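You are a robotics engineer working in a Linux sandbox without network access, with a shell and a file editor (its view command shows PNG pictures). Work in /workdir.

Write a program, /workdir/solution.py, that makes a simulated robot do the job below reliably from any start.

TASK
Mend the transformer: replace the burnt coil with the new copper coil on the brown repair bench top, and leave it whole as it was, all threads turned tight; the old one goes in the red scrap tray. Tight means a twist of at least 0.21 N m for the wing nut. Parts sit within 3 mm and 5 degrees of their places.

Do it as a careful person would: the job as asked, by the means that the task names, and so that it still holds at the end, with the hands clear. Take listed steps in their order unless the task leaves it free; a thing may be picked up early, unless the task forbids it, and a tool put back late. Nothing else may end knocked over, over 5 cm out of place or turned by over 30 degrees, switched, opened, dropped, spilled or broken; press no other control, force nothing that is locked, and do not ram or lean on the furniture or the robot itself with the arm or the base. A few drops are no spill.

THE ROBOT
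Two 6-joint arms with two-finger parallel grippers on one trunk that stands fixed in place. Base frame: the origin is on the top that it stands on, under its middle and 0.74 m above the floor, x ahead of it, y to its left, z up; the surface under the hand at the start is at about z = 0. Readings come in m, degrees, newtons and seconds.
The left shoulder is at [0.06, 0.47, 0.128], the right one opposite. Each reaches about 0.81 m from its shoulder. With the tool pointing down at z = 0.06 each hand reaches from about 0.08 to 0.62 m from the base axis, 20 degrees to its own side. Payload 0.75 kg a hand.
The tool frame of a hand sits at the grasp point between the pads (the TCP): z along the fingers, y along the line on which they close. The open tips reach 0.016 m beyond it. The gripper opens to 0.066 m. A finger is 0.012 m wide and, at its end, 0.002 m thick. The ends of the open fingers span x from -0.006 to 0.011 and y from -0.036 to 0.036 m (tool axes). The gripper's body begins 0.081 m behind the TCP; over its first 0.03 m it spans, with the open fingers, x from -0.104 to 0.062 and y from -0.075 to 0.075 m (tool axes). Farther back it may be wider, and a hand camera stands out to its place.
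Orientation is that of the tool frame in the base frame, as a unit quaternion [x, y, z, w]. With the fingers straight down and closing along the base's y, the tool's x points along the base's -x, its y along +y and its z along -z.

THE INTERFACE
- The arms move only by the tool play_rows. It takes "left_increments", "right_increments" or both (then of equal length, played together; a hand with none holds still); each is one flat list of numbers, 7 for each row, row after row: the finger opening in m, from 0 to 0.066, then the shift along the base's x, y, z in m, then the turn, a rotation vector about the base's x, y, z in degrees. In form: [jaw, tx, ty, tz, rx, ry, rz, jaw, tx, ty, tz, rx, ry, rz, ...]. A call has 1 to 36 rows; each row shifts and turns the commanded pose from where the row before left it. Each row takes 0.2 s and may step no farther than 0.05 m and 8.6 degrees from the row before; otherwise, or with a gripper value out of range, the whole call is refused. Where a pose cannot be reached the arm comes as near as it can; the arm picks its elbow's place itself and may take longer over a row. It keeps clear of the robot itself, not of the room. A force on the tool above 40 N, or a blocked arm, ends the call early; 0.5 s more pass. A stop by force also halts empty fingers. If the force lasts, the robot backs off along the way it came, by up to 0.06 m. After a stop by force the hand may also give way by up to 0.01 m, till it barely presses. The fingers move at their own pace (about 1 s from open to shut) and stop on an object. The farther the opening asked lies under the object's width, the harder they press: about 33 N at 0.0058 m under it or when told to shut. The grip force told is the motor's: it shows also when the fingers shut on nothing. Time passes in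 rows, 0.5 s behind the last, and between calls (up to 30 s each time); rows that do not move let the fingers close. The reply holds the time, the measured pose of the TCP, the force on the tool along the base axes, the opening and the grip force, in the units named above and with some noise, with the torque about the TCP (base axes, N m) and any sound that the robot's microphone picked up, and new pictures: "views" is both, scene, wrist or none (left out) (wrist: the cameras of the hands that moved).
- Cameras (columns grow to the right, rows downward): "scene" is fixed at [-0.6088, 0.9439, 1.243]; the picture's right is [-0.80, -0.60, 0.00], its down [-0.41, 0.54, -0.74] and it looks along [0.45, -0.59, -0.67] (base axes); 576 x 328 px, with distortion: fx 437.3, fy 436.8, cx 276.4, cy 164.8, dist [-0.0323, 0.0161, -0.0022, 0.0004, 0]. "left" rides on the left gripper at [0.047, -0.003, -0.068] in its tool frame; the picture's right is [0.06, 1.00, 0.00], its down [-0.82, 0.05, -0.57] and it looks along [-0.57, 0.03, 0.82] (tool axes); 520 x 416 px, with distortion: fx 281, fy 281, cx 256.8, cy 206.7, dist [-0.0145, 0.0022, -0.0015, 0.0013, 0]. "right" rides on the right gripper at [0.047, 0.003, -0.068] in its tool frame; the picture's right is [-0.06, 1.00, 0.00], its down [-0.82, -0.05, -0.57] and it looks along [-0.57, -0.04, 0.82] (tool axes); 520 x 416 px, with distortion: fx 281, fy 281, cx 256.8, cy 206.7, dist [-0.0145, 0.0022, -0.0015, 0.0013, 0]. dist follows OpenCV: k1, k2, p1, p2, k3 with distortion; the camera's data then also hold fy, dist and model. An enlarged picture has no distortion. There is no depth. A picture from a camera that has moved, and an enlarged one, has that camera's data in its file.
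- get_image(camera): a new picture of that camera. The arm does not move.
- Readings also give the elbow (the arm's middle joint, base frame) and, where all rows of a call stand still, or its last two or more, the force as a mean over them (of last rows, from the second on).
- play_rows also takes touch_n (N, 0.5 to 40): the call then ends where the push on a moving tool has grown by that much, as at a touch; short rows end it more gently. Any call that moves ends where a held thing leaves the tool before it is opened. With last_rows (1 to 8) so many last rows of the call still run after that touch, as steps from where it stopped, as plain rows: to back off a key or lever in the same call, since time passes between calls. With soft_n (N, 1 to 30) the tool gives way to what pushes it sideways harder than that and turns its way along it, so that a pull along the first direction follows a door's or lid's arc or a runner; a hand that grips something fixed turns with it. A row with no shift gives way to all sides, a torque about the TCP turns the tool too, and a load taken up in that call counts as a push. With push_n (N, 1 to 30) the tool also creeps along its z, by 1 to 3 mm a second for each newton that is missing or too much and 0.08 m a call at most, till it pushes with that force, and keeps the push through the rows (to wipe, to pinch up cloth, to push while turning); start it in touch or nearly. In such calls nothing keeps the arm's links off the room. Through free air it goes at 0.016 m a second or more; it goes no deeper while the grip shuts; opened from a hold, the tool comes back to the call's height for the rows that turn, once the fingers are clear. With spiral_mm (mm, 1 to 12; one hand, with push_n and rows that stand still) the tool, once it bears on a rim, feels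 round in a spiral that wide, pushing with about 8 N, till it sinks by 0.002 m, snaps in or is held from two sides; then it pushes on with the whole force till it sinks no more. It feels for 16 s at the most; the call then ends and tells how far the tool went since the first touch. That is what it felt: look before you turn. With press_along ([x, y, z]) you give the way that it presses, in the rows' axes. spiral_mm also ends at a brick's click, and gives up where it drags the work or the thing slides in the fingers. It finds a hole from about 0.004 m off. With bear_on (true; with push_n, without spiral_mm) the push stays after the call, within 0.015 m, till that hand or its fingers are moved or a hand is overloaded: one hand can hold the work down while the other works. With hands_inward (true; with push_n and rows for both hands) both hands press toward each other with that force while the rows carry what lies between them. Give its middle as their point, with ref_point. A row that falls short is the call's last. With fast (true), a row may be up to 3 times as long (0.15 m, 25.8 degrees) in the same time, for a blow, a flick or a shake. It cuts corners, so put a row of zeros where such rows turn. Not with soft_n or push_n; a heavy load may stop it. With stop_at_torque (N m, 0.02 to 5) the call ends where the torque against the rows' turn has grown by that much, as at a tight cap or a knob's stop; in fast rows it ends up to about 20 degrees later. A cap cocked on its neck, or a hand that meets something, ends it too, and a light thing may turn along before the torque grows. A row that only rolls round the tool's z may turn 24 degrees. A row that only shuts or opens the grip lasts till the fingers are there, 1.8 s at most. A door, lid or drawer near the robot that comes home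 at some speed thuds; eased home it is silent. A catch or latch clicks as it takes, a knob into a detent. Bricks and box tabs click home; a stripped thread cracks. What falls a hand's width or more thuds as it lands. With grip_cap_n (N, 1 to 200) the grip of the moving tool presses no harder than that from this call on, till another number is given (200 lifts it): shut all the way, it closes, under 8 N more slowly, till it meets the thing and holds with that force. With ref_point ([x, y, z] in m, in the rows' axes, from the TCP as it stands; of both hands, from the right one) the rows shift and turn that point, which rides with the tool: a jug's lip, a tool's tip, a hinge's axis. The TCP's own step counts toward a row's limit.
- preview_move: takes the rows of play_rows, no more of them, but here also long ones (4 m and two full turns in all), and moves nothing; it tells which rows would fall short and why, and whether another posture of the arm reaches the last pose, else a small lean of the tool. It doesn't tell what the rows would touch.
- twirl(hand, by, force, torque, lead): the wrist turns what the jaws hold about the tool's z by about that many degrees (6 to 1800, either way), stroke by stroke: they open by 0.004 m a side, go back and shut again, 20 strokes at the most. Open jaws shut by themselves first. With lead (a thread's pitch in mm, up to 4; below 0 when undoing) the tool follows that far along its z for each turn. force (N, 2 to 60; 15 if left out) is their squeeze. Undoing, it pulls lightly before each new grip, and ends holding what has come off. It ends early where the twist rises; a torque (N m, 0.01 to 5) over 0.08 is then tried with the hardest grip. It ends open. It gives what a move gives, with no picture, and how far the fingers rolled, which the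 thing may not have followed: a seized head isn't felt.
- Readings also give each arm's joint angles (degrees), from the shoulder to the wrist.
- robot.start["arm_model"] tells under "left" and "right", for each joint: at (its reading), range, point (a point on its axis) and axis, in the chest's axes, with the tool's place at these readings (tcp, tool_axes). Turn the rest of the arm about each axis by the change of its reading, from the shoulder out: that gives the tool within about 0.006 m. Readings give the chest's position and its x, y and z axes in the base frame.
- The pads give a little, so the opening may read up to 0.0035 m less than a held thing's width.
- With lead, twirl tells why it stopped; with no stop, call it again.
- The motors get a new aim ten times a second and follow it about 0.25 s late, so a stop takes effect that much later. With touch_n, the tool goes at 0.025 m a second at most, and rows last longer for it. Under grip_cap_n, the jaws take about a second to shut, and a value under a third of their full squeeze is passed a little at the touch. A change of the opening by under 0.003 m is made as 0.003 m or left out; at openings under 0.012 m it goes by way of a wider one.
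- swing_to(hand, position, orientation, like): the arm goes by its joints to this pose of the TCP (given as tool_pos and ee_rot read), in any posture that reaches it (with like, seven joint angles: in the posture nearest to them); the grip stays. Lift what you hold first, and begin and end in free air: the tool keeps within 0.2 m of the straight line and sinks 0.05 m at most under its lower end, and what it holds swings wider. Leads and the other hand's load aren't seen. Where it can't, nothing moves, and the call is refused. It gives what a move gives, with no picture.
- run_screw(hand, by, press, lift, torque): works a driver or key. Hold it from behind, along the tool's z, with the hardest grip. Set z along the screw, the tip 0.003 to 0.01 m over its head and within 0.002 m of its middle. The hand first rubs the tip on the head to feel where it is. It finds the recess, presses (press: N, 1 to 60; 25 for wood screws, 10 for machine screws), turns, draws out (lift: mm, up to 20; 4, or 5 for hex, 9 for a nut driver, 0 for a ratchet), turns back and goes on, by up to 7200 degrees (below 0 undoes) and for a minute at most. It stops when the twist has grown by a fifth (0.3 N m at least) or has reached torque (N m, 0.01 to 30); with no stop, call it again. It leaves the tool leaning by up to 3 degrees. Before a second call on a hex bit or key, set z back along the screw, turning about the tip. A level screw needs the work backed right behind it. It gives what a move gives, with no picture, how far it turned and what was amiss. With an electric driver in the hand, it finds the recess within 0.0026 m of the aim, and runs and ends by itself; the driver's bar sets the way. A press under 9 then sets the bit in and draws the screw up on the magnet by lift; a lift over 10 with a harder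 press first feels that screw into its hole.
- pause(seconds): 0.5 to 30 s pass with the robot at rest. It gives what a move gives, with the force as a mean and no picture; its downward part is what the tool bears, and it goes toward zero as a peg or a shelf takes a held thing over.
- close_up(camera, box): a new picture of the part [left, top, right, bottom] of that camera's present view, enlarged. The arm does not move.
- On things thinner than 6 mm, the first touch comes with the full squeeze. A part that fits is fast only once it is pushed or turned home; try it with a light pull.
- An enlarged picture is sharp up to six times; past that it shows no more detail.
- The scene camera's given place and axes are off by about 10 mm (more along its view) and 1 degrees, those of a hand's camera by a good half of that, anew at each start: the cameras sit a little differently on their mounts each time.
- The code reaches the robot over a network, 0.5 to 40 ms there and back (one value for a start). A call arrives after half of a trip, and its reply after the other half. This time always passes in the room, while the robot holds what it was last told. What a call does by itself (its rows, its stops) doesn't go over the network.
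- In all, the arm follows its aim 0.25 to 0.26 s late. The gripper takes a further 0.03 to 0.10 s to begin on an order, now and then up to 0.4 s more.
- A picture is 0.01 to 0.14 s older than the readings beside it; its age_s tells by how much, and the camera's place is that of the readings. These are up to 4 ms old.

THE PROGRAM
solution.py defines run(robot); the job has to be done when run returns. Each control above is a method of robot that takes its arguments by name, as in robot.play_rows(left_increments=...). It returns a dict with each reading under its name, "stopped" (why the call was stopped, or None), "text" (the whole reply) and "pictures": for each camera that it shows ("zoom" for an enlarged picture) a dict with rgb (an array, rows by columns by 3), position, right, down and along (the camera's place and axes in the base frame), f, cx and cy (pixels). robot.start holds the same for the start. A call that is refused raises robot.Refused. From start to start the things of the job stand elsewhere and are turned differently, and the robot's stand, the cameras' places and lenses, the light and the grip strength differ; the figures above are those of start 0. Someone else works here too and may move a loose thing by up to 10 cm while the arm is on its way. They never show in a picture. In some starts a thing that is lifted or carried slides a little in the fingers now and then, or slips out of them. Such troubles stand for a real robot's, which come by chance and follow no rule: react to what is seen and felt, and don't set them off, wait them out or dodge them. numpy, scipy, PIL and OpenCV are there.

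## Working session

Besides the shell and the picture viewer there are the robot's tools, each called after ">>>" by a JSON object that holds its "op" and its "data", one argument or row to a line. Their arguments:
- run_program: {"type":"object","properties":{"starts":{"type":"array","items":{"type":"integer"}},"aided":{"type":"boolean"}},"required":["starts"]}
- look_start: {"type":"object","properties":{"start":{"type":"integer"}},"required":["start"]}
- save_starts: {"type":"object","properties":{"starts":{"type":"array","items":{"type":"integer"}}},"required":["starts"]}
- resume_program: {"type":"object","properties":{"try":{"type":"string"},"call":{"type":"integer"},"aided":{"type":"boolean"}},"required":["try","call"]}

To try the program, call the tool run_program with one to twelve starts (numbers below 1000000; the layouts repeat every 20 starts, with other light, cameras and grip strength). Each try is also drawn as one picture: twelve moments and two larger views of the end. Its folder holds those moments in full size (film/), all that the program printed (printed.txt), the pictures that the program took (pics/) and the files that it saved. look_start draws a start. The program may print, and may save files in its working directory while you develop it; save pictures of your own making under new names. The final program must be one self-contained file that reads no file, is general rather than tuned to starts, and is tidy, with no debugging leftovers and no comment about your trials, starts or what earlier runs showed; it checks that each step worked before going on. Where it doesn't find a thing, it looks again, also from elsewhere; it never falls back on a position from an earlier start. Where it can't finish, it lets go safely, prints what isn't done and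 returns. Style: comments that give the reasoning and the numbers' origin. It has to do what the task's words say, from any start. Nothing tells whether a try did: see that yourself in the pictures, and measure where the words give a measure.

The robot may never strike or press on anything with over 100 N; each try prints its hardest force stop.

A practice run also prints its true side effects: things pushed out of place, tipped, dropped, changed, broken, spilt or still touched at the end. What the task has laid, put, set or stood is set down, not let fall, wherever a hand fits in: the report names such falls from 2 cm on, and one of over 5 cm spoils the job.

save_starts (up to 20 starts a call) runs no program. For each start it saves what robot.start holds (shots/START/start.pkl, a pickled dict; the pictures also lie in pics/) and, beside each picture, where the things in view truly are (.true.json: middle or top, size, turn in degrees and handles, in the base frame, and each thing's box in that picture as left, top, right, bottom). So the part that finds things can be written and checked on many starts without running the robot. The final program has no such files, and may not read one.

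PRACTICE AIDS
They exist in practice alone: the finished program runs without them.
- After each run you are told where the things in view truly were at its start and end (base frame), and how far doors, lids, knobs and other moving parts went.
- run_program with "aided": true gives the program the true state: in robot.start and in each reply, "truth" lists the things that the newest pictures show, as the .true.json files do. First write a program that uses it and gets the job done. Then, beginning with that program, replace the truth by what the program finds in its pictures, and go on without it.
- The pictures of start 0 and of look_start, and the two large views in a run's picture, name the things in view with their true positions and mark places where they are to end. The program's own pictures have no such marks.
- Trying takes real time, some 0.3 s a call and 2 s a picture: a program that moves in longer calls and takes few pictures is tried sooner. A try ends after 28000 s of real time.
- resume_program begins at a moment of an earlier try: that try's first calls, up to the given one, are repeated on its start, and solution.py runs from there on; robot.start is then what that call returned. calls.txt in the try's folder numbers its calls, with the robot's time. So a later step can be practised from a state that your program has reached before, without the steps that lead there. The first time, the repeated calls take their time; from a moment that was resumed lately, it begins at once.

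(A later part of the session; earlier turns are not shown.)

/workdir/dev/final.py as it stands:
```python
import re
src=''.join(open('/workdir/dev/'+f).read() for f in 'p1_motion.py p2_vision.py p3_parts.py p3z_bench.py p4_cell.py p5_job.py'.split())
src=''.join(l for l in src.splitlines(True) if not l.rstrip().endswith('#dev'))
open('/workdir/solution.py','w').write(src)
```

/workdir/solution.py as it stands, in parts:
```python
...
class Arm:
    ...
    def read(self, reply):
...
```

```bash
cd /workdir; sed -n 1,440p dev/p5_job.py
```

```text
# ---------------------------------------------------------------- planning

PITCH = 1 * MM
SAFE = 0.135


def excess(x):
    return np.maximum(x, 0) ** 2


def outside(P, T, size):
    """How far the points P lie outside a box that stands on the pose T."""
    out = np.abs(apply(inv(T), P) - UP * size[2] / 2) - size / 2
    return np.linalg.norm(np.maximum(out, 0), axis=-1) + np.minimum(out.max(-1), 0)


class Planner(Cell):
    def where(self, part):
        return part.T if part.fitted is None else self.core() @ part.fitted

    def distance(self, P, without=None):
        """How far the points P are from the transformer, the tray and all parts but the given one."""
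        room = np.ones(P.shape[:-1])
        if self.core_guess is None:
            return room
        for x, size in ((0, (200, 84, 4.5)), (0, (160, 49, COIL_Z)), (0, (132, 28, LEG_TOP)),
                        (-STUD_X, (10, 10, STUD_TOP)), (STUD_X, (10, 10, STUD_TOP))):
            room = np.minimum(room, outside(P, self.core() @ at(x), np.array(size) * MM))
        for part in self.parts:
            T = self.where(part)
            if part is not without and T is not None:
                distance = outside(P, T, part.size)
                if part is self.tray:
                    distance = np.maximum(distance, -outside(P, T @ at(0, 0, 4), np.array([144, 114, 500]) * MM))
                room = np.minimum(room, distance)
        return room

    def clearance(self, P, without=None):
        """How far the points P are from everything on the bench but the given part."""
        return np.minimum(self.bench.clearance(P), self.distance(P, without))

    def crowding(self, poses, points, want, without=None):
        """A cost for each pose: 1 where the points riding on it lack 1 cm of the wanted room, 4 for 2 cm."""
        poses = np.array(poses)
        P = points @ poses[:, :3, :3].transpose(0, 2, 1) + poses[:, None, :3, 3]
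        return excess((want - self.clearance(P, without).min(1)) / 0.01)

    @staticmethod
    def strain(hand, T):
        """A cost for a stretched or folded arm and a twisted wrist, once the tool is lifted from T."""
        _, radius, twist = hand.polar(T)
        outward = T[:2, 2] @ (T[:2, 3] - hand.shoulder[:2]) / radius
        return excess(np.array([(hand.stretch(pose([*T[:2, 3], 0.19], T)) - 0.555) / 0.02, (0.22 - radius) / 0.05,
                                (abs(twist) - 70 * DEG) / (50 * DEG), (abs(twist) - 150 * DEG) / (3 * DEG),
                                (outward - 0.3) / 0.08])).sum()

    @staticmethod
    def stoop(T):
        """A cost for a tool that leans so far that the hand's body nears the bench."""
        points = hand_points(OPEN)
        body = apply(T, points[points[:, 2] < -0.04])
        return excess((0.018 - body[:, 2].min()) / 0.005) + excess((tilt_of(T) - 45 * DEG) / DEG) + 1e4 * (T[2, 2] > 0)

    def effort(self, hand, part, T):
        """The cost of having the tool at T to take or to leave the part."""
        P = apply(T, hand_points(part.opening, 10))
        known, mapped = self.distance(P, part).min(), self.bench.clearance(P).min()
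        # The map errs by a centimetre on the safe side, but what is known to be in the way is in the way.
        return (excess((0.02 - min(known, mapped)) / 0.01) + excess(-mapped / 0.002) + excess((0.005 - known) / 0.0006)
                + self.strain(hand, T) + self.stoop(T))

    def best_way(self, hand, part, T, grip):
        """The cost and the pose of the part at T or at T after half a turn, whichever is better with this grip."""
        # Every part looks the same both ways round; still, one that was in before had better go back as it was.
        penalty = 8.0 if part.shape in (BAR, CHANNEL) else 0.0
        ways = [(self.effort(hand, part, S @ grip) + extra, S) for S, extra in ((T, 0.0), (T @ HALF_TURN, penalty))]
        return min(ways, key=lambda way: way[0])

    @staticmethod
    def facing(hand, T, relative, twist):
        """T or T after half a turn, whichever gives the wrist more nearly this twist."""
        return min(T, T @ HALF_TURN, key=lambda S: abs(hand.polar(S @ relative)[2] - twist))

    def grip_pose(self, hand, nut, twist):
        return self.facing(hand, self.where(nut), nut.grip(), twist) @ nut.grip()

    def plan_grip(self, part, goal=None):
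        """The hand and the grip that best take a part to the goal, and whether it has to be laid down on the way."""
        T, options = self.where(part), []
        for hand in self.hands:
            parking = self.parking(hand, part, part.grip())[0][0]
            onward = [(grip, cost + (parking if goal is None else self.best_way(hand, part, goal, grip)[0]))
                      for grip, cost in part.working_grips()]
            options += [(cost + excess((tilt_of(T) - 20 * DEG) / (5 * DEG)) + 1e4 * (T[2, 2] < 0), hand, grip, False) for grip, cost in onward]
            detour = 15 + parking + min(cost for _, cost in onward)
            for grip, cost in part.makeshift_grips() if part.fitted is None else []:
                if (T @ grip)[2, 2] < -0.65:
                    touch, rest = part.landing(grip)
                    cost += (detour + 8 * (1 - rest[2, 2]) + (tilt_of(inv(rest) @ touch) / (20 * DEG)) ** 2 + self.stoop(touch @ grip)
                             + (tilt_of(T @ grip) / (35 * DEG)) ** 2 + ((T @ grip)[2, 1] / (0.15 if part.shape is NUT else 0.4)) ** 2)
                    options.append((cost, hand, grip, True))
        costs = [cost + self.effort(hand, part, T @ grip) + 10 * sum(np.abs(T @ grip - S).max() < 0.15 for S in part.missed)
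                 for cost, hand, grip, _ in options]
        for k in np.argsort(costs)[:60]:
            _, hand, grip, makeshift = options[k]
            if costs[k] > 200:
                break
            self.use(hand)
            if hand.can_work_at(T @ grip):
                note(self, 'plan', part.name, '#%d %.1f' % (np.sum(np.array(costs) < costs[k]), costs[k]), hand.side, 'MAKESHIFT' * makeshift, 'twist %.0f tilt %.0f lean %.0f across %.0f' % (hand.polar(T @ grip)[2] / DEG, tilt_of(T @ grip) / DEG, np.arccos(-grip[2, 2]) / DEG, heading_of(grip) / DEG), 'others', [round(float(min([c for c, o in zip(costs, options) if o[1] is h and o[3] == m], default=-1)), 1) for m in (0, 1) for h in self.hands])  #dev
                return hand, grip, makeshift
        note(self, 'NO PLAN', np.sort(costs)[:8])  #dev
        raise Failed('no hand can get at the %s' % part.name)

    def parking(self, hand, part, grip):
        """The costs and the poses of the best free places on the bench where this hand can lay the part."""
        touch, rest = part.landing(grip)
        tool, spots, costs = touch @ grip, [], []
        for twist in np.arange(-100, 101, 25) * DEG:
            turn = twist - heading_of(tool)
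            # A tool that leans away from the shoulder straightens the wrist; so would the next grip on a lying part.
            awkward = 0.3 * twist ** 2 + excess((rz(turn)[0] @ np.c_[tool[:3, 2], -rest[:3, 2]] - 0.1) / 0.15).sum()
            for azimuth in np.arange(-95, 96, 4) * DEG - hand.sign * np.pi / 2:
                R = rz(azimuth + turn)
                for radius in np.arange(0.22, 0.47, 0.02):
                    p = [*(hand.shoulder[:2] + radius * np.array([np.cos(azimuth), np.sin(azimuth)])), 0]
                    spots.append(pose(p, R))
                    costs.append(awkward + excess((0.28 - radius) / 0.1))
        # The nearer the transformer, the better the hand knows its own place.
        spots = np.array(spots)
        costs += np.linalg.norm(spots[:, :3, 3] - self.core()[:3, 3], axis=1) / 0.4
        costs += self.crowding(spots, part.footprint(), 0.045, part)
        best = np.argsort(costs)[:1500]
        spots, costs = spots[best], costs[best] + self.crowding(spots[best], apply(tool, hand_points(part.opening)), 0.035, part)
        return [(costs[k], spots[k]) for k in np.argsort(costs)[:40]]

    def fly(self, hand, T, height):
        """Bring the tool to T, no lower on the way than the height, and higher where things stand in it."""
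        points = hand_points(max(hand.width, hand.jaw))
        if hand.held:
            points = np.vstack([points, apply(hand.held.in_hand, np.vstack([hand.held.footprint(), hand.held.corners]))])

        def cost(route):
            poses = [moved(A, gap(A, B) * s) for A, B in zip(route[1:-2], route[2:-1])
                     for s in np.linspace(0, 1, 2 + int(np.linalg.norm(gap(A, B)[:3]) / 0.03))] + route[1:2]
            length = sum(np.linalg.norm(gap(A, B)[:3]) for A, B in zip(route, route[1:]))
            return self.crowding(poses, points, 0.02).max() + max(S[2, 3] for S in route) / 0.1 + length / 2

        for _ in range(3):
            routes = sorted((hand.route(T, height + extra, round_about) for round_about in (False, True)
                             for extra in np.arange(0, max(0.37 - height, 0.01), 0.03)), key=cost)
            route = next((route for route in routes if cost(route) < cost(routes[0]) + 3 and hand.reaches(route[1:])), routes[0])
            note(self, ' fly %s #%d top %.3f cost %.1f' % (hand.side, [r is route for r in routes].index(True), max(S[2, 3] for S in route), cost(route) - max(S[2, 3] for S in route) / 0.1))  #dev
            stopped = hand.move(*route[1:])
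            if hand.held:
                hand.check_grip()
            if not stopped or (stopped == SHORT and np.linalg.norm(gap(hand.tool(), T)[:3]) < 0.03):
                return
            note(self, 'STOPPED', stopped)  #dev
            height = max(height, hand.tool()[2, 3]) + 0.05
        raise Failed('the way of the %s hand is blocked' % hand.side)

    def rest(self, hand):
        T = down([0.14, hand.sign * 0.28, 0.24], -hand.sign * 75 * DEG)
        if np.linalg.norm(gap(hand.tool(), T)[:3]) > 0.075:
            self.fly(hand, T, 0.2)

    def use(self, hand):
        """Only one hand works at a time; the other waits on its own side."""
        for other in self.hands:
            if other is not hand:
                self.rest(other)


# ---------------------------------------------------------------- looking

class Scout(Planner):
    def sketch(self):
        """The transformer's main outlines, enough for a first search."""
        s = Shape().box((-100, 100), (-42, 42), (0, 4.5), edges='t')
        if self.channel.fitted is not None:
            return s.box((-80, 80), (-26, 26), (4.5, 78), edges='').box((-100, 100), (-17.5, 17.5), (88, 99), edges='t')
        return s.box((-78, 78), (-26, 26), (4.5, 78), edges='t')

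    def find_core(self):
        """Look from both sides until two pictures agree on it, which the leaflet's drawings cannot make them do."""
        sightings = []
        for x, turn in ((0.16, 88), (0.22, 110), (0.1, 65), (0.28, 85), (0.05, 95), (0.16, 40)):
            fresh = []
            for hand in self.hands:
                self.fly(hand, down([x, hand.sign * 0.26, 0.31 + 0.045 * bool(hand.held)], -hand.sign * turn * DEG), 0.31)
                view = hand.look()[0]
                hand.brown = hand.brown or (view.wood[0], 0.05)
                spread = np.r_[8 * MM, 8 * MM, 15 * MM, 4 * DEG, 4 * DEG, 5 * DEG]
                fits = [Fit(self.assembly(), [view], T, spread, apply(T, UP * 0.06)).search() for T in hunt(self.sketch(), view)]
                fit = max(fits, key=lambda f: f.match, default=None)
                note(self, 'sighting', hand.side, [(round(f.match, 2), f.T[:2, 3].round(3).tolist()) for f in fits])  #dev
                keep(self, 'sight', [view], [(self.assembly(), fit.T)] if fit else [])  #dev
                if fit and fit.match > 0.54:
                    fresh.append((fit, hand, view))
                    sightings.append(fit)
            for fit, _, _ in sorted(fresh, key=lambda sighting: -sighting[0].match):
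                if sum(np.linalg.norm(gap(fit.T, other.T)[:2]) < 0.06 for other in sightings) >= 2:
                    before = at(0, turn=-np.pi / 2) if self.core_guess is None else self.core()
                    self.reset_core(fit.T if fit.T[:3, 0] @ before[:3, 0] > 0 else fit.T @ HALF_TURN)
                    for _, hand, view in sorted(fresh, key=lambda sighting: -sighting[0].match):
                        g = hand.learn_pose([view], least=0.55)
                        note(self, 'learnt', g.match, mmdeg(g.x), mmdeg(gap(np.eye(4), self.core())))  #dev
                    return
        raise Failed('the transformer is nowhere to be seen')

    def calibrate(self, hand):
        """Three views of the transformer teach the hand its errors. Returns them."""
        self.use(hand)
        end = np.sign(apply(inv(self.core()), hand.shoulder)[0])
        heading, mounted, good = hand.polar(self.core() @ at(end * 136))[0], False, []
        for x, z, twist in ((136, 200, 0), (86, 170, 80), (86, 170, -80), (110, 190, 40), (110, 190, -40)):
            hand.move(*hand.route(down(apply(self.core(), at(end * x, 0, z)[:3, 3]), heading + twist * DEG), z * MM)[1:])
            views = hand.look()
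            if not mounted:
                for side in (-1, 1):
                    views += hand.look(apply(hand.tool(), [0, side * 0.04, 0]), 2, whole=False)
                f = hand.learn_mount(views)
                mounted = f.good
                note(self, 'mount', f.match, mmdeg(f.x))  #dev
            g = hand.learn_pose(views[:1], least=0.5)
            note(self, 'pose', g.match, mmdeg(g.x))  #dev
            keep(self, 'cal', views[:1], [(self.assembly(), self.core())])  #dev
            if g.good:
                good.append(views[0])
            elif not good:
                break
            if mounted and len(good) >= 3:
                return good
        raise Lost()

    def scan(self, hand):
        """Views of the hand's half of the bench, from above everything on it."""
        self.use(hand)
        z = 0.31 + 0.045 * bool(hand.held)
        for x, y, twists in ((0.31, 0.2, (90, 135)), (0.17, 0.25, (135, 45, -45, -135)), (-0.1, 0.25, (-135, -45, 45, 135))):
            p = [x, hand.sign * y, z]
            for twist in twists:
                self.fly(hand, down(p, hand.polar(pose(p))[0] - hand.sign * twist * DEG), z)
                yield hand.look()[0]

    def circle(self, part, place):
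        """Whole views all round a place, from as low as the hand can turn there, and those that suit the part."""
        hand = min(self.hands, key=lambda hand: hand.polar(pose(place))[1])
        self.use(hand)
        azimuth, radius, _ = hand.polar(pose(place))
        p = hand.shoulder[:2] + np.clip(radius, 0.24, 0.46) * np.array([np.cos(azimuth), np.sin(azimuth)])
        looks = []
        for twist in np.array([0, 75, -75]) * DEG:
            poses = [down([*p, z + 0.045 * bool(hand.held)], azimuth + twist) for z in (0.18, 0.21, 0.24, 0.27, 0.3, 0.33)]
            self.fly(hand, poses[self.crowding(poses, hand_points(OPEN), 0.02).argmin()], 0.18)
            looks.append(hand.look(place if part.shape is NUT else None, 3.0))
            if self.above_core(place, 0.08):
                hand.learn_pose(looks[-1], least=0.55)
        return [look[0] for look in looks], [look[-1] for look in looks]

    def above_core(self, point, margin=0.0):
        return bool(np.all(np.abs(apply(inv(self.core()), point)[:2]) < np.array([0.1, 0.028]) + margin))

    def credible(self, part, T, view):
        """Whether the part can be what the view shows at T: borne by something, of its colour, and no other part."""
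        centre = apply(T, part.centre)
        lowest = apply(T, part.shape.edges[:, :3])[:, 2].min()
        if self.above_core(centre) != (lowest > 0.015):
            return False
        if any(other is not part and other.shape is part.shape and self.where(other) is not None
               and np.linalg.norm(apply(self.where(other), other.centre) - centre) < 0.025 for other in self.parts):
            return False
        if part is self.tray:
            return view.tint(apply(T, 0.5 * part.footprint()))[0] > 0.2
        if part.shape is COIL and self.upset([view], T):
            return False
        if part is self.new and tilt_of(T) > 45 * DEG:
            return view.tint(apply(T, np.outer([12, 19, 26, 33, 40], UP) * MM) + UP * 0.022)[0] > 0.15
        if part is self.new:
            _, yellow, bright = view.tint(apply(T if T[2, 2] > 0 else T @ END_FOR_END, FLANGE))
            return bright > 0.1 and yellow < 0.1
        return True

    @staticmethod
    def upset(views, T, margin=0.0):
        """Whether a coil seen at T has its pins at the other end. Pins match by 0.55 or more, no pins by 0.3 or less."""
        return evidence(PINS, views, T @ END_FOR_END, 0.4) > evidence(PINS, views, T, 0.4) + margin

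    def spot(self, part, views, starts, slant=1.5 * DEG):
        """The best pose of the part that two views agree on, which no drawing of it can make them do."""
        found = []
        for view in views:
            for T in starts(view):
                spread = np.r_[6 * MM, 6 * MM, 4 * MM, slant, slant, 8 * DEG]
                fit = part.fit([view], T, spread, apply(T, part.centre), number=600, keep=2)
                if fit.match < part.least + 0.15 or fit.count < 20 or not self.credible(part, fit.T, view):
                    continue
                centre = apply(fit.T, part.centre)
                others = [other for other in views if other is not view and other.sample(other.regions[0], centre[None])[0]]
                others.sort(key=lambda other: np.linalg.norm(other.T[:3, 3] - centre))
                spread[3:] = min(slant, 4 * DEG), min(slant, 4 * DEG), 4 * DEG
                checks = [Fit(part.shape, [other], fit.T, spread, centre).search(600, 2) for other in others[:4]]
                second = max((check.match for check in checks if check.count >= 20), default=0.0)
                note(self, '   spot', part.name, '%.2f n%d' % (fit.match, fit.count), mmdeg(gap(np.eye(4), fit.T)), np.array([check.match for check in checks]))  #dev
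                if second > part.least + 0.12:
                    found.append((fit.match + second, fit.T))
            if found and max(score for score, _ in found) > 1.55:
                break
        return max(found, key=lambda pair: pair[0])[1] if found else None

    def strangers(self, views):
        """Places where the views show something on bench that was bare and should be in plain sight."""
        P = Bench.CORNER + np.stack(np.indices((225, 275, 1)), -1)[:, :, 0] * 0.004 + UP * 3 * MM
        votes = 0
        for view in views:
            odd, bare = view.cluttered(P)
            sight = P[odd] + np.linspace(0, 0.8, 20)[:, None, None] * (view.T[:3, 3] - P[odd])
            odd[odd] = self.clearance(sight).min(0) > 6 * MM
            votes = votes + odd - 1.0 * bare
        labels, n = ndimage.label(votes >= 2)
        return [P[labels == k].mean(0) for k in range(1, n + 1) if np.sum(labels == k) >= 4]

    def survey(self):
        """Map the bench, tell the burnt coil by its dark flange, and find the tray and the new coil."""
        views, shades = [], []
        for hand in self.hands:
            close = self.calibrate(hand)
            for view in close:
                strips = [apply(self.where(coil), FLANGE[np.abs(FLANGE[:, 1]) > 0.02]) for coil in self.coils]
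                strips = [P[view.sample(view.regions[0], P) & ~Shape().add(CHANNEL, self.where(self.channel)).hides(view.T[:3, 3], P)]
                          for P in strips]
                shades.append([view.tint(P)[2] if len(P) else np.nan for P in strips])
            views += close[:1] + list(self.scan(hand))
        shades = np.ma.median(np.ma.masked_invalid(shades), 0).filled(np.inf)
        self.burnt = self.coils[shades.argmin()]
        self.burnt.name, self.new.seat = 'burnt coil', self.burnt.seat
        note(self, 'shades', shades)  #dev
        for view in views:
            self.bench.carve(view)
        self.bench.forget(self.core(), np.array([0.2, 0.084]))
        for part in (self.tray, self.new):
            T = self.spot(part, views, lambda view: hunt(part.shape, view, keep=3))
            if T is None:
                self.locate(part, self.core())
            else:
                part.T = level(T)
            self.bench.forget(part.T, part.size)
            note(self, 'found', part.name, mmdeg(gap(np.eye(4), part.T)))  #dev

    def search(self, part, place):
        """Look round a place for the part, lying any way up on the bench or on the transformer."""
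        wide, close = self.circle(part, place)
        on_core = part is not self.tray and self.above_core(place, 0.08)
        heights = [0.0, part.seat[2, 3], part.entry] if on_core else [0.0]
        around = place, 0.045 if part.shape is NUT else 0.13

        def starts(view):
            if on_core:
                yield self.core() @ part.seat
            for rest in part.rests():
                for z in heights:
                    yield from hunt(part.shape, view, shifted(rest, UP * z), 2, around)

        T = self.spot(part, close, starts, 1.5 * DEG if part is self.tray else 8 * DEG)
        keep(self, 'search', close, [] if T is None else [(part.shape, T)])  #dev
        return T, wide

    def locate(self, part, near):
        """Find a part again: where it was, where something new lies round there, and then all over the bench."""
        part.T = part.fitted = None
        place = near[:3, 3] * [1, 1, 0] + UP * (part.seat[2, 3] if part.shape is NUT and self.above_core(near[:3, 3]) else 0)
        T, views = self.search(part, place)
        for hand in [None, *sorted(self.hands, key=lambda hand: hand.polar(near)[1])]:
            if T is None and hand:
                views = list(self.scan(hand))
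                T = self.spot(part, views, lambda view: hunt(part.shape, view, keep=3)) if part.shape is not NUT else None
            if T is None:
                places = sorted(self.strangers(views), key=lambda p: np.linalg.norm(p - place))[:3]
                note(self, 'strangers', [p.round(3).tolist() for p in places])  #dev
                T = next((T for T, _ in (self.search(part, p) for p in places) if T is not None), None)
        if T is None:
            raise Failed('the %s is nowhere to be seen' % part.name)
        part.T = T if T[:3, 0] @ near[:3, 0] > 0 else T @ HALF_TURN
        if part.seat is not None:
            off = inv(self.core() @ part.seat) @ part.T
            if np.hypot(*off[:2, 3]) < 4 * MM and off[2, 2] > np.cos(10 * DEG):
                part.fitted, part.T = part.seat @ off, None
        note(self, 'LOCATED', part.name, part.fitted is not None, mmdeg(gap(np.eye(4), self.where(part))), 'was', mmdeg(gap(np.eye(4), near)))  #dev

    def see_core(self, hand, views, without=None):
        fit = hand.learn_pose(views, without)
        note(self, '   core %.2f n%d' % (fit.match, fit.count), mmdeg(fit.x))  #dev
        if not fit.good and fit.count >= 40:
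            keep(self, 'badcore', views, [(self.assembly(), self.core())])  #dev
            raise Lost()

    def see(self, hand, part):
        """Look at a part where it is thought to be and correct its pose."""
        views = hand.inspect(part, self.where(part))
        if part.fitted is None:
            slant = 1.2 * DEG + 0.1 * min(np.arccos(part.T[2, 2]) + tilt_of(hand.T), 50 * DEG)
            spread = np.r_[7 * MM, 7 * MM, 4 * MM, slant, slant, 6 * DEG]
        else:
            self.see_core(hand, views, without=part)
            spread = np.r_[1 * MM, 1 * MM, 1.5 * MM, 0.5 * DEG, 0.5 * DEG, 1 * DEG]
            for view in views:
                view.cover = Shape().add(view.cover).add(self.assembly(without=part), self.core(), edges=False)
        tries = [(0, 1), (0, 0.3)]
        if part.shape is NUT:
            # A nut need not have followed the fingers.
            views, spread[5] = views[1:], 10 * DEG
            tries += [(turn, 1) for turn in (25, -25, 50, -50, 75, -75)]
        fits = []
        for turn, share in tries:
            fits.append(part.fit(views, self.where(part) @ at(0, turn=turn * DEG), share * spread))
            if fits[-1].match > 0.55:
                break
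        fit = max(fits, key=lambda f: f.match)
        note(self, '   see %s %.2f n%d (%d)' % (part.name, fit.match, fit.count, len(fits)), mmdeg(fit.x), *([] if part.fitted is None else ['off seat', mmdeg(gap(part.seat, inv(self.core()) @ fit.T))]))  #dev
        keep(self, 'see', views, [(part.shape, fit.T)] + ([] if part.fitted is None else [(self.assembly(part), self.core())]))  #dev
        if fit.match < part.least:
            raise Missing(part)
        if part is self.new and part.fitted is None and self.upset(views, fit.T, 0.15):
            part.T = fit.T @ END_FOR_END
            raise Crooked(hand)
        if part.fitted is None:
            part.T = fit.T
        elif part.shape is NUT:
            part.fitted = pose([*part.seat[:2, 3], self.gauge(views, fit.T)], rz(yaw_of(inv(self.core()) @ fit.T)))
        else:
            part.fitted = inv(self.core()) @ fit.T

    def gauge(self, views, T):
        """The height of a nut seen at T, from how far the stud's end stands out of it."""
        height = (inv(self.core()) @ T)[2, 3]
        for view in views:
            view.cover = Shape().add(NUT, T)
```

```bash
cd /workdir; sed -n 441,870p dev/p5_job.py
```

```text
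        axes = np.kron(np.eye(2), T[:3, :3])
        spread = np.r_[0.05 * MM, 0.05 * MM, 1.2 * MM, [0.01 * DEG] * 3]
        end = Fit(STUD_END, views, T @ pose(UP * (STUD_TOP * MM - height)), axes * spread ** 2 @ axes.T).search()
        note(self, '   gauge %.2f n%d %.2f' % (end.match, end.count, 15.13 - (inv(T) @ end.T)[2, 3] / MM))  #dev
        return (STUD_TOP + 0.13) * MM - (inv(T) @ end.T)[2, 3] if end.match > 0.4 else height

    def see_load(self, hand, core=False):
        hand.check_grip()
        part = hand.held
        views = hand.inspect(part, hand.tool() @ part.in_hand)
        fit = hand.learn_load(views)
        note(self, '   load %.2f n%d' % (fit.match, fit.count), mmdeg(fit.x), 'in hand', mmdeg(gap(part.grip(), (HALF_TURN if part.in_hand[1, 1] < 0 else np.eye(4)) @ inv(part.in_hand))))  #dev
        keep(self, 'load', views, [(self.assembly(), self.core())], hand)  #dev
        if core:
            if not fit.good:
                raise Crooked(hand)
            self.see_core(hand, views)
        return views[0]


# ---------------------------------------------------------------- the job

class Job(Scout):
    def over(self, part, T, margin):
        """The tool's pose T raised, in the plane of its pads, till the fingers are this far over the part."""
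        up = UP - T[2, 1] * T[:3, 1]
        top = apply(self.where(part), part.corners)[:, 2].max()
        return shifted(T, up * (top + margin - apply(T, [PAD, 0, TIPS])[2]) / up[2])

    def take(self, hand, part, grip):
        hand.jaw = part.opening
        self.fly(hand, self.over(part, self.where(part) @ grip, 0.037), SAFE + 0.03)
        self.see(hand, part)
        stopped = hand.place(self.over(part, self.where(part) @ grip, 0.012), tol=1.5 * MM, tol_z=3 * MM, tilt=1.5 * DEG, yaw=1.5 * DEG)
        self.see(hand, part)
        goal = self.where(part) @ grip
        # No fingertip may be sent below what the part lies on.
        floor = apply(self.where(part), part.shape.edges[:, :3])[:, 2].min() + 1.5 * MM
        goal = shifted(goal, UP * max(floor - apply(goal, hand_points(part.opening))[:, 2].min(), 0))
        stopped = stopped or hand.place(goal, tol=0.9 * MM, tol_z=1.3 * MM)
        arrived = not stopped and np.linalg.norm(gap(goal, hand.tool())[:3]) < 4 * MM
        if arrived and part.shape is NUT and tilt_of(self.where(part)) > 45 * DEG:
            # One wing of a lying nut is flat on the bench, so the fingertips have to be there too.
            self.press(hand, 4 * MM, 3)
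            hand.relax()
        width = np.ptp(part.shape.edges[:, :3] @ grip[:3, 1])
        if arrived:
            hand.grip(width - 9 * MM)
        note(self, 'gripped', part.name, stopped, hand.width, hand.squeeze, mmdeg(gap(goal, hand.tool())))  #dev
        if not arrived or abs(hand.width - width + 1.5 * MM) > 3.5 * MM:
            part.missed.append(goal)
            self.let_go(hand, part)
            raise Missing(part)
        self.lift(hand, part)

    def fetch(self, part, goal=None):
        """Take up a part that is to go to the goal. Returns the hand that holds it."""
        hand = self.holder(part)
        if hand is None:
            hand, grip, makeshift = self.plan_grip(part, goal)
            self.take(hand, part, grip)
            if makeshift:
                raise Crooked(hand)
        return hand

    def lift(self, hand, part):
        """Raise the part in the jaws straight up until it is clear of everything."""
        T = self.where(part)
        rise = 0.03 if part.fitted is None else max(part.entry - T[2, 3], 0) + 0.012
        part.in_hand = inv(hand.tool()) @ T
        part.fitted, part.T, part.moved = None, None, True
        hand.hold(part)
        hand.check_grip()
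        start = hand.tool()  #dev
        stopped = hand.move(shifted(hand.tool(), UP * rise), step=0.006)
        note(self, 'lifted', stopped, mmdeg(gap(start, hand.tool())), 'F', hand.force)  #dev
        self.see_load(hand)

    def carry(self, hand, T):
        """Bring the held part to T, its foot higher than the studs on the way."""
        goal = T @ inv(hand.held.in_hand)
        self.fly(hand, goal, SAFE + goal[2, 3] - T[2, 3])

    def press(self, hand, step=8 * MM, most=6):
        """Lower the hand until it, or what it holds, rests."""
        for _ in range(most):
            height = hand.tool()[2, 3]  #dev
            went = hand.dip(step, rows=3)
            note(self, '   dip from %.1f went %.1f' % (height / MM, went / MM), hand.force)  #dev
            if went < 0.3 * step:
                break
        if hand.held:
            hand.check_grip()

    def let_go(self, hand, part):
        hand.hold(None)
        hand.relax()
        hand.grip(part.opening)
        hand.move(self.over(part, hand.tool(), 0.015), step=0.008)

    def set_down(self, hand, spot):
        part = hand.held
        self.carry(hand, shifted(spot @ part.landing(inv(part.in_hand))[0], UP * 0.04))
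        self.see_load(hand)
        touch, rest = part.landing(inv(part.in_hand))
        hand.place(shifted(spot @ touch, UP * 0.008) @ inv(part.in_hand), tol=4 * MM, tol_z=3 * MM, tilt=1.5 * DEG, yaw=3 * DEG)
        self.press(hand)
        part.T = hand.tool() @ part.in_hand @ inv(touch) @ rest
        self.let_go(hand, part)
        self.see(hand, part)

    def park(self, hand):
        """Lay the held part on a place that is seen to be free just before."""
        part = hand.held
        for _ in range(4):
            grip = inv(part.in_hand)
            landing = part.landing(grip)[0] @ grip
            spots = [spot for _, spot in self.parking(hand, part, grip)]
            spot = next((spot for spot in spots if hand.can_work_at(spot @ landing)), spots[0])
            note(self, 'parking', part.name, '#%d' % [s is spot for s in spots].index(True), mmdeg(gap(np.eye(4), spot)))  #dev
            # The load would hide the place from straight above it.
            tool = spot @ landing
            above = down(tool[:3, 3] + UP * SAFE, heading_of(tool))
            beside = sorted((above @ pose([x, y, 0]) for x in (0, 0.04) for y in (-0.09, 0.09)),
                            key=lambda T: self.effort(hand, part, T))
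            self.fly(hand, next(filter(hand.can_work_at, beside), above), above[2, 3])
            P = apply(spot, part.footprint(0.015))
            other, bare = self.see_load(hand).cluttered(P)
            note(self, '   free?', other.sum(), bare.sum(), len(P))  #dev
            if other.sum() <= 0.15 * bare.sum():
                break
            self.bench.block(P[other], 0.07)
        self.set_down(hand, spot)

    # ------------------------------------------------------------ fitting

    def fit_on(self, hand):
        """Set the held part on its seat; it stays in the jaws."""
        part = hand.held
        long = part.long
        if part.shape is NUT:
            seat = inv(self.core()) @ self.facing(hand, self.core() @ part.seat, inv(part.in_hand), np.pi / 2)
        else:
            seat = inv(self.core()) @ self.best_way(hand, part, self.core() @ part.seat, inv(part.in_hand))[1]
        yaw = 0.5 * MM / (part.size[0] / 2)

        def over(z, aside=(0, 0)):
            return self.core() @ pose([seat[0, 3] + aside[0], seat[1, 3] + aside[1], z], seat)

        def bring(z, aside=(0, 0), tol=1 * MM):
            return hand.place(over(z, aside) @ inv(part.in_hand), tol=tol, yaw=yaw, point=part.in_hand[:3, 3])

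        # A long part hides the transformer under it, so the hand takes its bearings from beside it.
        high = max(part.entry, STUD_TOP * MM * long) + 0.01
        beside = (0, -0.03 * long * np.sign(self.core()[0, 1]))
        self.carry(hand, over(high, beside))
        self.see_load(hand, core=True)
        if long:
            bring(high, beside, 2 * MM)
            self.see_load(hand, core=True)
            bring(high)
        for aside in np.array([(0, 0), (0, 0), (1, 0), (-1, 0), (0, 1), (0, -1), (2, 0), (-2, 0)]) * part.play:
            for _ in range(3):
                bring(part.entry + 3.5 * MM, aside, 0.35 * MM)
                self.see_load(hand, core=part is not self.channel)
                error = gap(hand.tool() @ part.in_hand, over(part.entry + 3.5 * MM, aside))
                note(self, 'align', mmdeg(error))  #dev
                if np.all(np.abs(error) < [0.5 * MM, 0.5 * MM, 2.5 * MM, 1.5 * DEG, 1.5 * DEG, 1.4 * yaw]):
                    break
            before = part.in_hand
            went = hand.dip(11 * MM, rows=4)
            if long:
                self.see_load(hand)
            # Caught at one end, a long part swivels between the pads while its middle goes on down.
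            now = inv(self.core()) @ hand.tool() @ part.in_hand
            caught = min(abs(gap(before, part.in_hand)[4]), abs(now[2, 0])) * part.size[0] / 2
            depth = part.entry - now[2, 3] - caught
            note(self, 'entered', aside / MM, went / MM, depth / MM, caught / MM, hand.force)  #dev
            if depth > 3 * MM:
                break
            hand.dip(-6 * MM)
            if abs(part.in_hand[2, 0]) > np.sin(12 * DEG) and long:
                raise Crooked(hand)
        else:
            raise Crooked(hand)
        if part.shape is NUT:
            hand.dip(max(now[2, 3] - (THREAD_TOP - 1.5) * MM, 0.5 * MM), rows=2)
            part.fitted = inv(self.core()) @ over(THREAD_TOP * MM)
        else:
            stopped = hand.move(over(seat[2, 3] + 2 * MM) @ inv(part.in_hand), step=0.005)
            note(self, 'down', stopped, mmdeg(gap(over(seat[2, 3]), hand.tool() @ part.in_hand)), hand.force)  #dev
            self.press(hand)
            part.fitted = seat
        note(self, 'rests', mmdeg(gap(over(seat[2, 3]), hand.tool() @ part.in_hand)))  #dev

    @staticmethod
    def seated(part):
        if part.fitted is None:
            return False
        off = inv(part.seat) @ part.fitted
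        sideways = abs(off[1, 3]) + abs(off[1, 0]) * part.size[0] / 2
        return abs(off[0, 3]) < 2.2 * MM and sideways < 2.2 * MM and abs(off[2, 3]) + abs(off[2, 0]) * part.size[0] / 2 < 3 * MM

    # ------------------------------------------------------------ the nuts

    def go_to_nut(self, nut, twist):
        hand = min(self.hands, key=lambda hand: hand.polar(self.where(nut))[1])
        self.use(hand)
        hand.jaw = nut.opening
        if np.linalg.norm(gap(hand.tool(), self.where(nut))[:2]) > 0.01:
            self.fly(hand, shifted(self.grip_pose(hand, nut, twist), UP * 0.028), SAFE + 0.02)
        return hand

    def meet(self, hand, nut, twist, hub=False):
        """Look at the nut and stand ready, at its wing tips or across its hub."""
        self.see(hand, nut)
        grip = down(UP * 0.019, np.pi / 2) if hub else nut.grip()
        goal = self.facing(hand, self.where(nut), grip, twist) @ grip
        turn = hand.polar(goal)[2] - hand.polar(hand.tool())[2]
        if abs(turn) > 1 * DEG:
            hand.rows(hand.roll_rows(turn, 23 * DEG, nut.opening))
        hand.place(goal, tol=(0.8 if hub else 1.0) * MM, tol_z=(1.0 if hub else 1.5) * MM, tilt=1.5 * DEG, yaw=2.5 * DEG)
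        note(self, '   met %.1f' % (turn / DEG), mmdeg(gap(goal, hand.tool())))  #dev

    def turned(self, nut, turn):
        nut.fitted = pose(UP * PITCH * turn / (2 * np.pi)) @ nut.fitted @ pose(R=rz(turn))

    def stroke(self, hand, nut, way, most=np.inf):
        """Grip the wing tips and turn till the wrist is a quarter turn past its middle (way 1 undoes)."""
        start = hand.polar(hand.tool())[2]
        turn = np.clip(way * np.pi / 2 - start, -most, most)
        rows = hand.roll_rows(turn, 23 * DEG, 0.025)
        rise = np.r_[0, 0, 0, PITCH * turn / (2 * np.pi) / len(rows), 0, 0, 0]
        stopped = hand.rows([np.r_[0.025, np.zeros(6)]] + [row + rise for row in rows])
        self.turned(nut, hand.polar(hand.tool())[2] - start)
        note(self, 'stroke %.0f' % (turn / DEG), stopped, 'w', hand.width, 'F', hand.force, 'T', hand.torque[2], mmdeg(gap(self.grip_pose(hand, nut, way * np.pi / 2), hand.tool())))  #dev
        return stopped

    def regrip(self, hand, nut, way):
        """Open, roll back and stand ready at the wing tips again."""
        turn = -way * np.pi / 2 - hand.polar(hand.tool())[2]
        hand.rows([np.r_[nut.opening, np.zeros(6)]] + hand.roll_rows(turn, 23 * DEG, nut.opening))
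        self.meet(hand, nut, -way * np.pi / 2)

    def wrench(self, nut, way, most, torque=np.inf):
        """Pinch the hub, so that the fingers' flanks drive the wings, and turn. Tells whether the torque was reached."""
        twist = -way * 70 * DEG
        hand = self.go_to_nut(nut, twist)
        self.meet(hand, nut, twist)
        self.meet(hand, nut, twist, hub=True)
        hand.grip(0.004)
        start, felt, stopped = hand.polar(hand.tool())[2], [0.0, 0.0], None
        end = way * min(way * start + most, 150 * DEG)
        while way * (end - hand.polar(hand.tool())[2]) > 5 * DEG and np.mean(felt[-2:]) < torque and not stopped and len(felt) < 90:
            step = (15 if way > 0 else np.clip((torque - felt[-1]) * 25, 1.5, 6)) * DEG
            stopped = hand.rows(hand.roll_rows(way * step, 8 * DEG, 0.004) + [np.r_[0.004, np.zeros(6)]] * 2)
            lead = abs(hand.ik(hand.command, hand.q)[5] - hand.q[5])
            felt.append((abs(hand.torque[2]) + lead * hand.STIFFNESS[5]) / 2)
        note(self, 'wrench %.0f' % ((hand.polar(hand.tool())[2] - start) / DEG), stopped, np.array(felt[2:]), hand.width)  #dev
        self.turned(nut, hand.polar(hand.tool())[2] - start - way * 20 * DEG)
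        hand.relax()
        hand.grip(nut.opening)
        return np.mean(felt[-2:]) >= torque

    def unscrew(self, nut):
        """Turn the nut until it comes up with a light pull, and lift it off."""
        if not nut.moved and nut.fitted[2, 3] < nut.seat[2, 3] + 0.3 * MM:
            self.wrench(nut, 1, 130 * DEG)
        hand = self.go_to_nut(nut, -np.pi / 2)
        self.meet(hand, nut, -np.pi / 2)
        for _ in range(30):
            stopped = self.stroke(hand, nut, 1)
            if not stopped and nut.fitted[2, 3] > nut.seat[2, 3] + 4.5 * MM:
                before = hand.command
                rose = -hand.dip(-7 * MM)
                note(self, '   tug', rose / MM, hand.force)  #dev
                if rose > 3.5 * MM:
                    nut.fitted = pose(UP * rose) @ nut.fitted
                    return self.lift(hand, nut)
                hand.aim([before])
            self.regrip(hand, nut, 1)
        raise Failed('a wing nut does not come off')

    def screw(self, hand, nut):
        """Turn the nut down from where it sits on its stud until it is nearly home."""
        for _ in range(30):
            left = (nut.fitted[2, 3] - nut.seat[2, 3] - 0.1 * MM) / PITCH * 2 * np.pi
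            if left < 15 * DEG:
                return
            self.stroke(hand, nut, -1, left)
            self.regrip(hand, nut, -1)
        raise Failed('a wing nut does not go down')

    # ------------------------------------------------------------ the steps

    def holder(self, part):
        return next((hand for hand in self.hands if hand.held is part), None)

    def lay_aside(self, part):
        if part.fitted is not None and part.shape is NUT:
            self.unscrew(part)
        elif not self.holder(part) and self.above_core(self.where(part)[:3, 3], 0.02):
            self.fetch(part)
        if self.holder(part):
            self.park(self.holder(part))

    def scrapped(self, coil):
        return coil.T is not None and bool(
            np.all(np.abs(apply(inv(self.tray.T) @ coil.T, coil.centre)[:2]) < self.tray.size[:2] / 2 - 0.02))

    def scrap(self, coil):
        if self.scrapped(coil):
            return
        hand = self.fetch(coil, shifted(self.tray.T, UP * 0.03))

        def in_tray():
            T = pose([*self.tray.T[:2, 3], 4 * MM], rz(hand.polar(self.tray.T)[0]))
            return self.facing(hand, T, inv(coil.in_hand), 0.0)

        self.carry(hand, shifted(in_tray(), UP * 0.17))
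        self.see(hand, self.tray)
        self.set_down(hand, in_tray())
        self.fly(hand, shifted(hand.tool(), UP * 0.1), 0.0)
        self.see(hand, self.tray)
        if not self.scrapped(coil):
            raise Crooked(hand)

    def install(self, part):
        if self.seated(part):
            return
        hand = self.fetch(part, self.core() @ part.seat)
        self.fit_on(hand)
        self.let_go(hand, part)
        self.see(hand, part)
        if not self.seated(part):
            raise Crooked(hand)

    def screw_on(self, nut):
        if nut.fitted is None:
            hand = self.fetch(nut, self.core() @ nut.seat)
            self.fit_on(hand)
            hand.hold(None)
        else:
            hand = self.go_to_nut(nut, np.pi / 2)
            self.meet(hand, nut, np.pi / 2)
        self.screw(hand, nut)

    def tighten(self, nut, torque):
        for _ in range(5):
            if nut.fitted is None or nut.fitted[2, 3] > nut.seat[2, 3] + 0.8 * MM:
                self.screw_on(nut)
            if self.wrench(nut, -1, 2 * np.pi, torque) and nut.fitted[2, 3] < nut.seat[2, 3] + 0.8 * MM:
                return
        raise Failed('a wing nut does not get tight')

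    def persist(self, step, *arguments):
        """Do a step; after a mishap, find what has got away and go on from there."""
        mishap = None
        for _ in range(12):
            try:
                if isinstance(mishap, Lost):
                    self.find_core()
                elif isinstance(mishap, Missing):
                    self.locate(mishap.args[0], self.where(mishap.args[0]))
                elif isinstance(mishap, Crooked) and mishap.args[0].held:
                    self.park(mishap.args[0])
                return step(*arguments)
            except MISHAPS as error:
                mishap = error
                note(self, 'MISHAP', type(error).__name__, step.__name__, [getattr(a, 'name', '') for a in error.args])  #dev
        raise Failed('too many mishaps')

    def begin(self):
        for hand in self.hands:
            hand.sync()
            hand.go(shifted(hand.T, [-0.02, 0, 0.04]))
        self.find_core()

    def finish(self):
        for hand in self.hands:
            self.rest(hand)

    def steps(self):
        """The job, step by step: what is to be done, the method that does it and its arguments."""
        yield 'find the transformer', self.begin
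        yield 'find the burnt coil, the new one and the scrap tray', self.survey
        for part in (*self.nuts, self.channel, self.bar):
            yield 'take off the ' + part.name, self.lay_aside, part
        yield 'put the burnt coil in the scrap tray', self.scrap, self.burnt
        for part in (self.new, self.bar, self.channel):
            yield 'fit the ' + part.name, self.install, part
        for nut in self.nuts:
            yield 'screw on the ' + nut.name, self.screw_on, nut
        for k, torque in ((1, 0.47), (0, 0.47), (1, 0.42)):
            yield 'tighten the ' + self.nuts[k].name, self.tighten, self.nuts[k], torque
        yield 'take the hands clear', self.finish

    def give_up(self):
        """Lay down what is held, on a free place if that can be done, and take the hands clear."""
        for hand in self.hands:
            if hand.held:
                with suppress(*TROUBLES):
                    self.park(hand)
            with suppress(*TROUBLES):
                if hand.held:
                    self.press(hand, most=30)
            with suppress(*TROUBLES):
                hand.hold(None)
                hand.relax()
                hand.grip(min(hand.width + 12 * MM, OPEN))
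                self.rest(hand)


def run(robot):
    job = Job(robot)
    steps = job.steps()
    for what, *step in steps:
        try:
            job.persist(*step)
        except (*TROUBLES, robot.Refused) as trouble:
            job.give_up()
            print('Stopped: %s.' % trouble, 'Not done:', '; '.join([what] + [rest[0] for rest in steps]))
            return
    print('The transformer is mended and the burnt coil is in the scrap tray.')
```

```bash
cd /workdir; python3 dev/final.py; python3 -c "import ast;ast.parse(open('solution.py').read())"; grep -n "note(\|keep(self\|mmdeg" solution.py; python3 -m pyflakes solution.py 2>&1 | head; mkdir -p dev/old/r045; cp dev/p*.py dev/old/r045/; df -h /workdir | tail -1
```

```text
python3.13: No module named pyflakes
/dev/vda        252G  7.2G   74G   9% /
```

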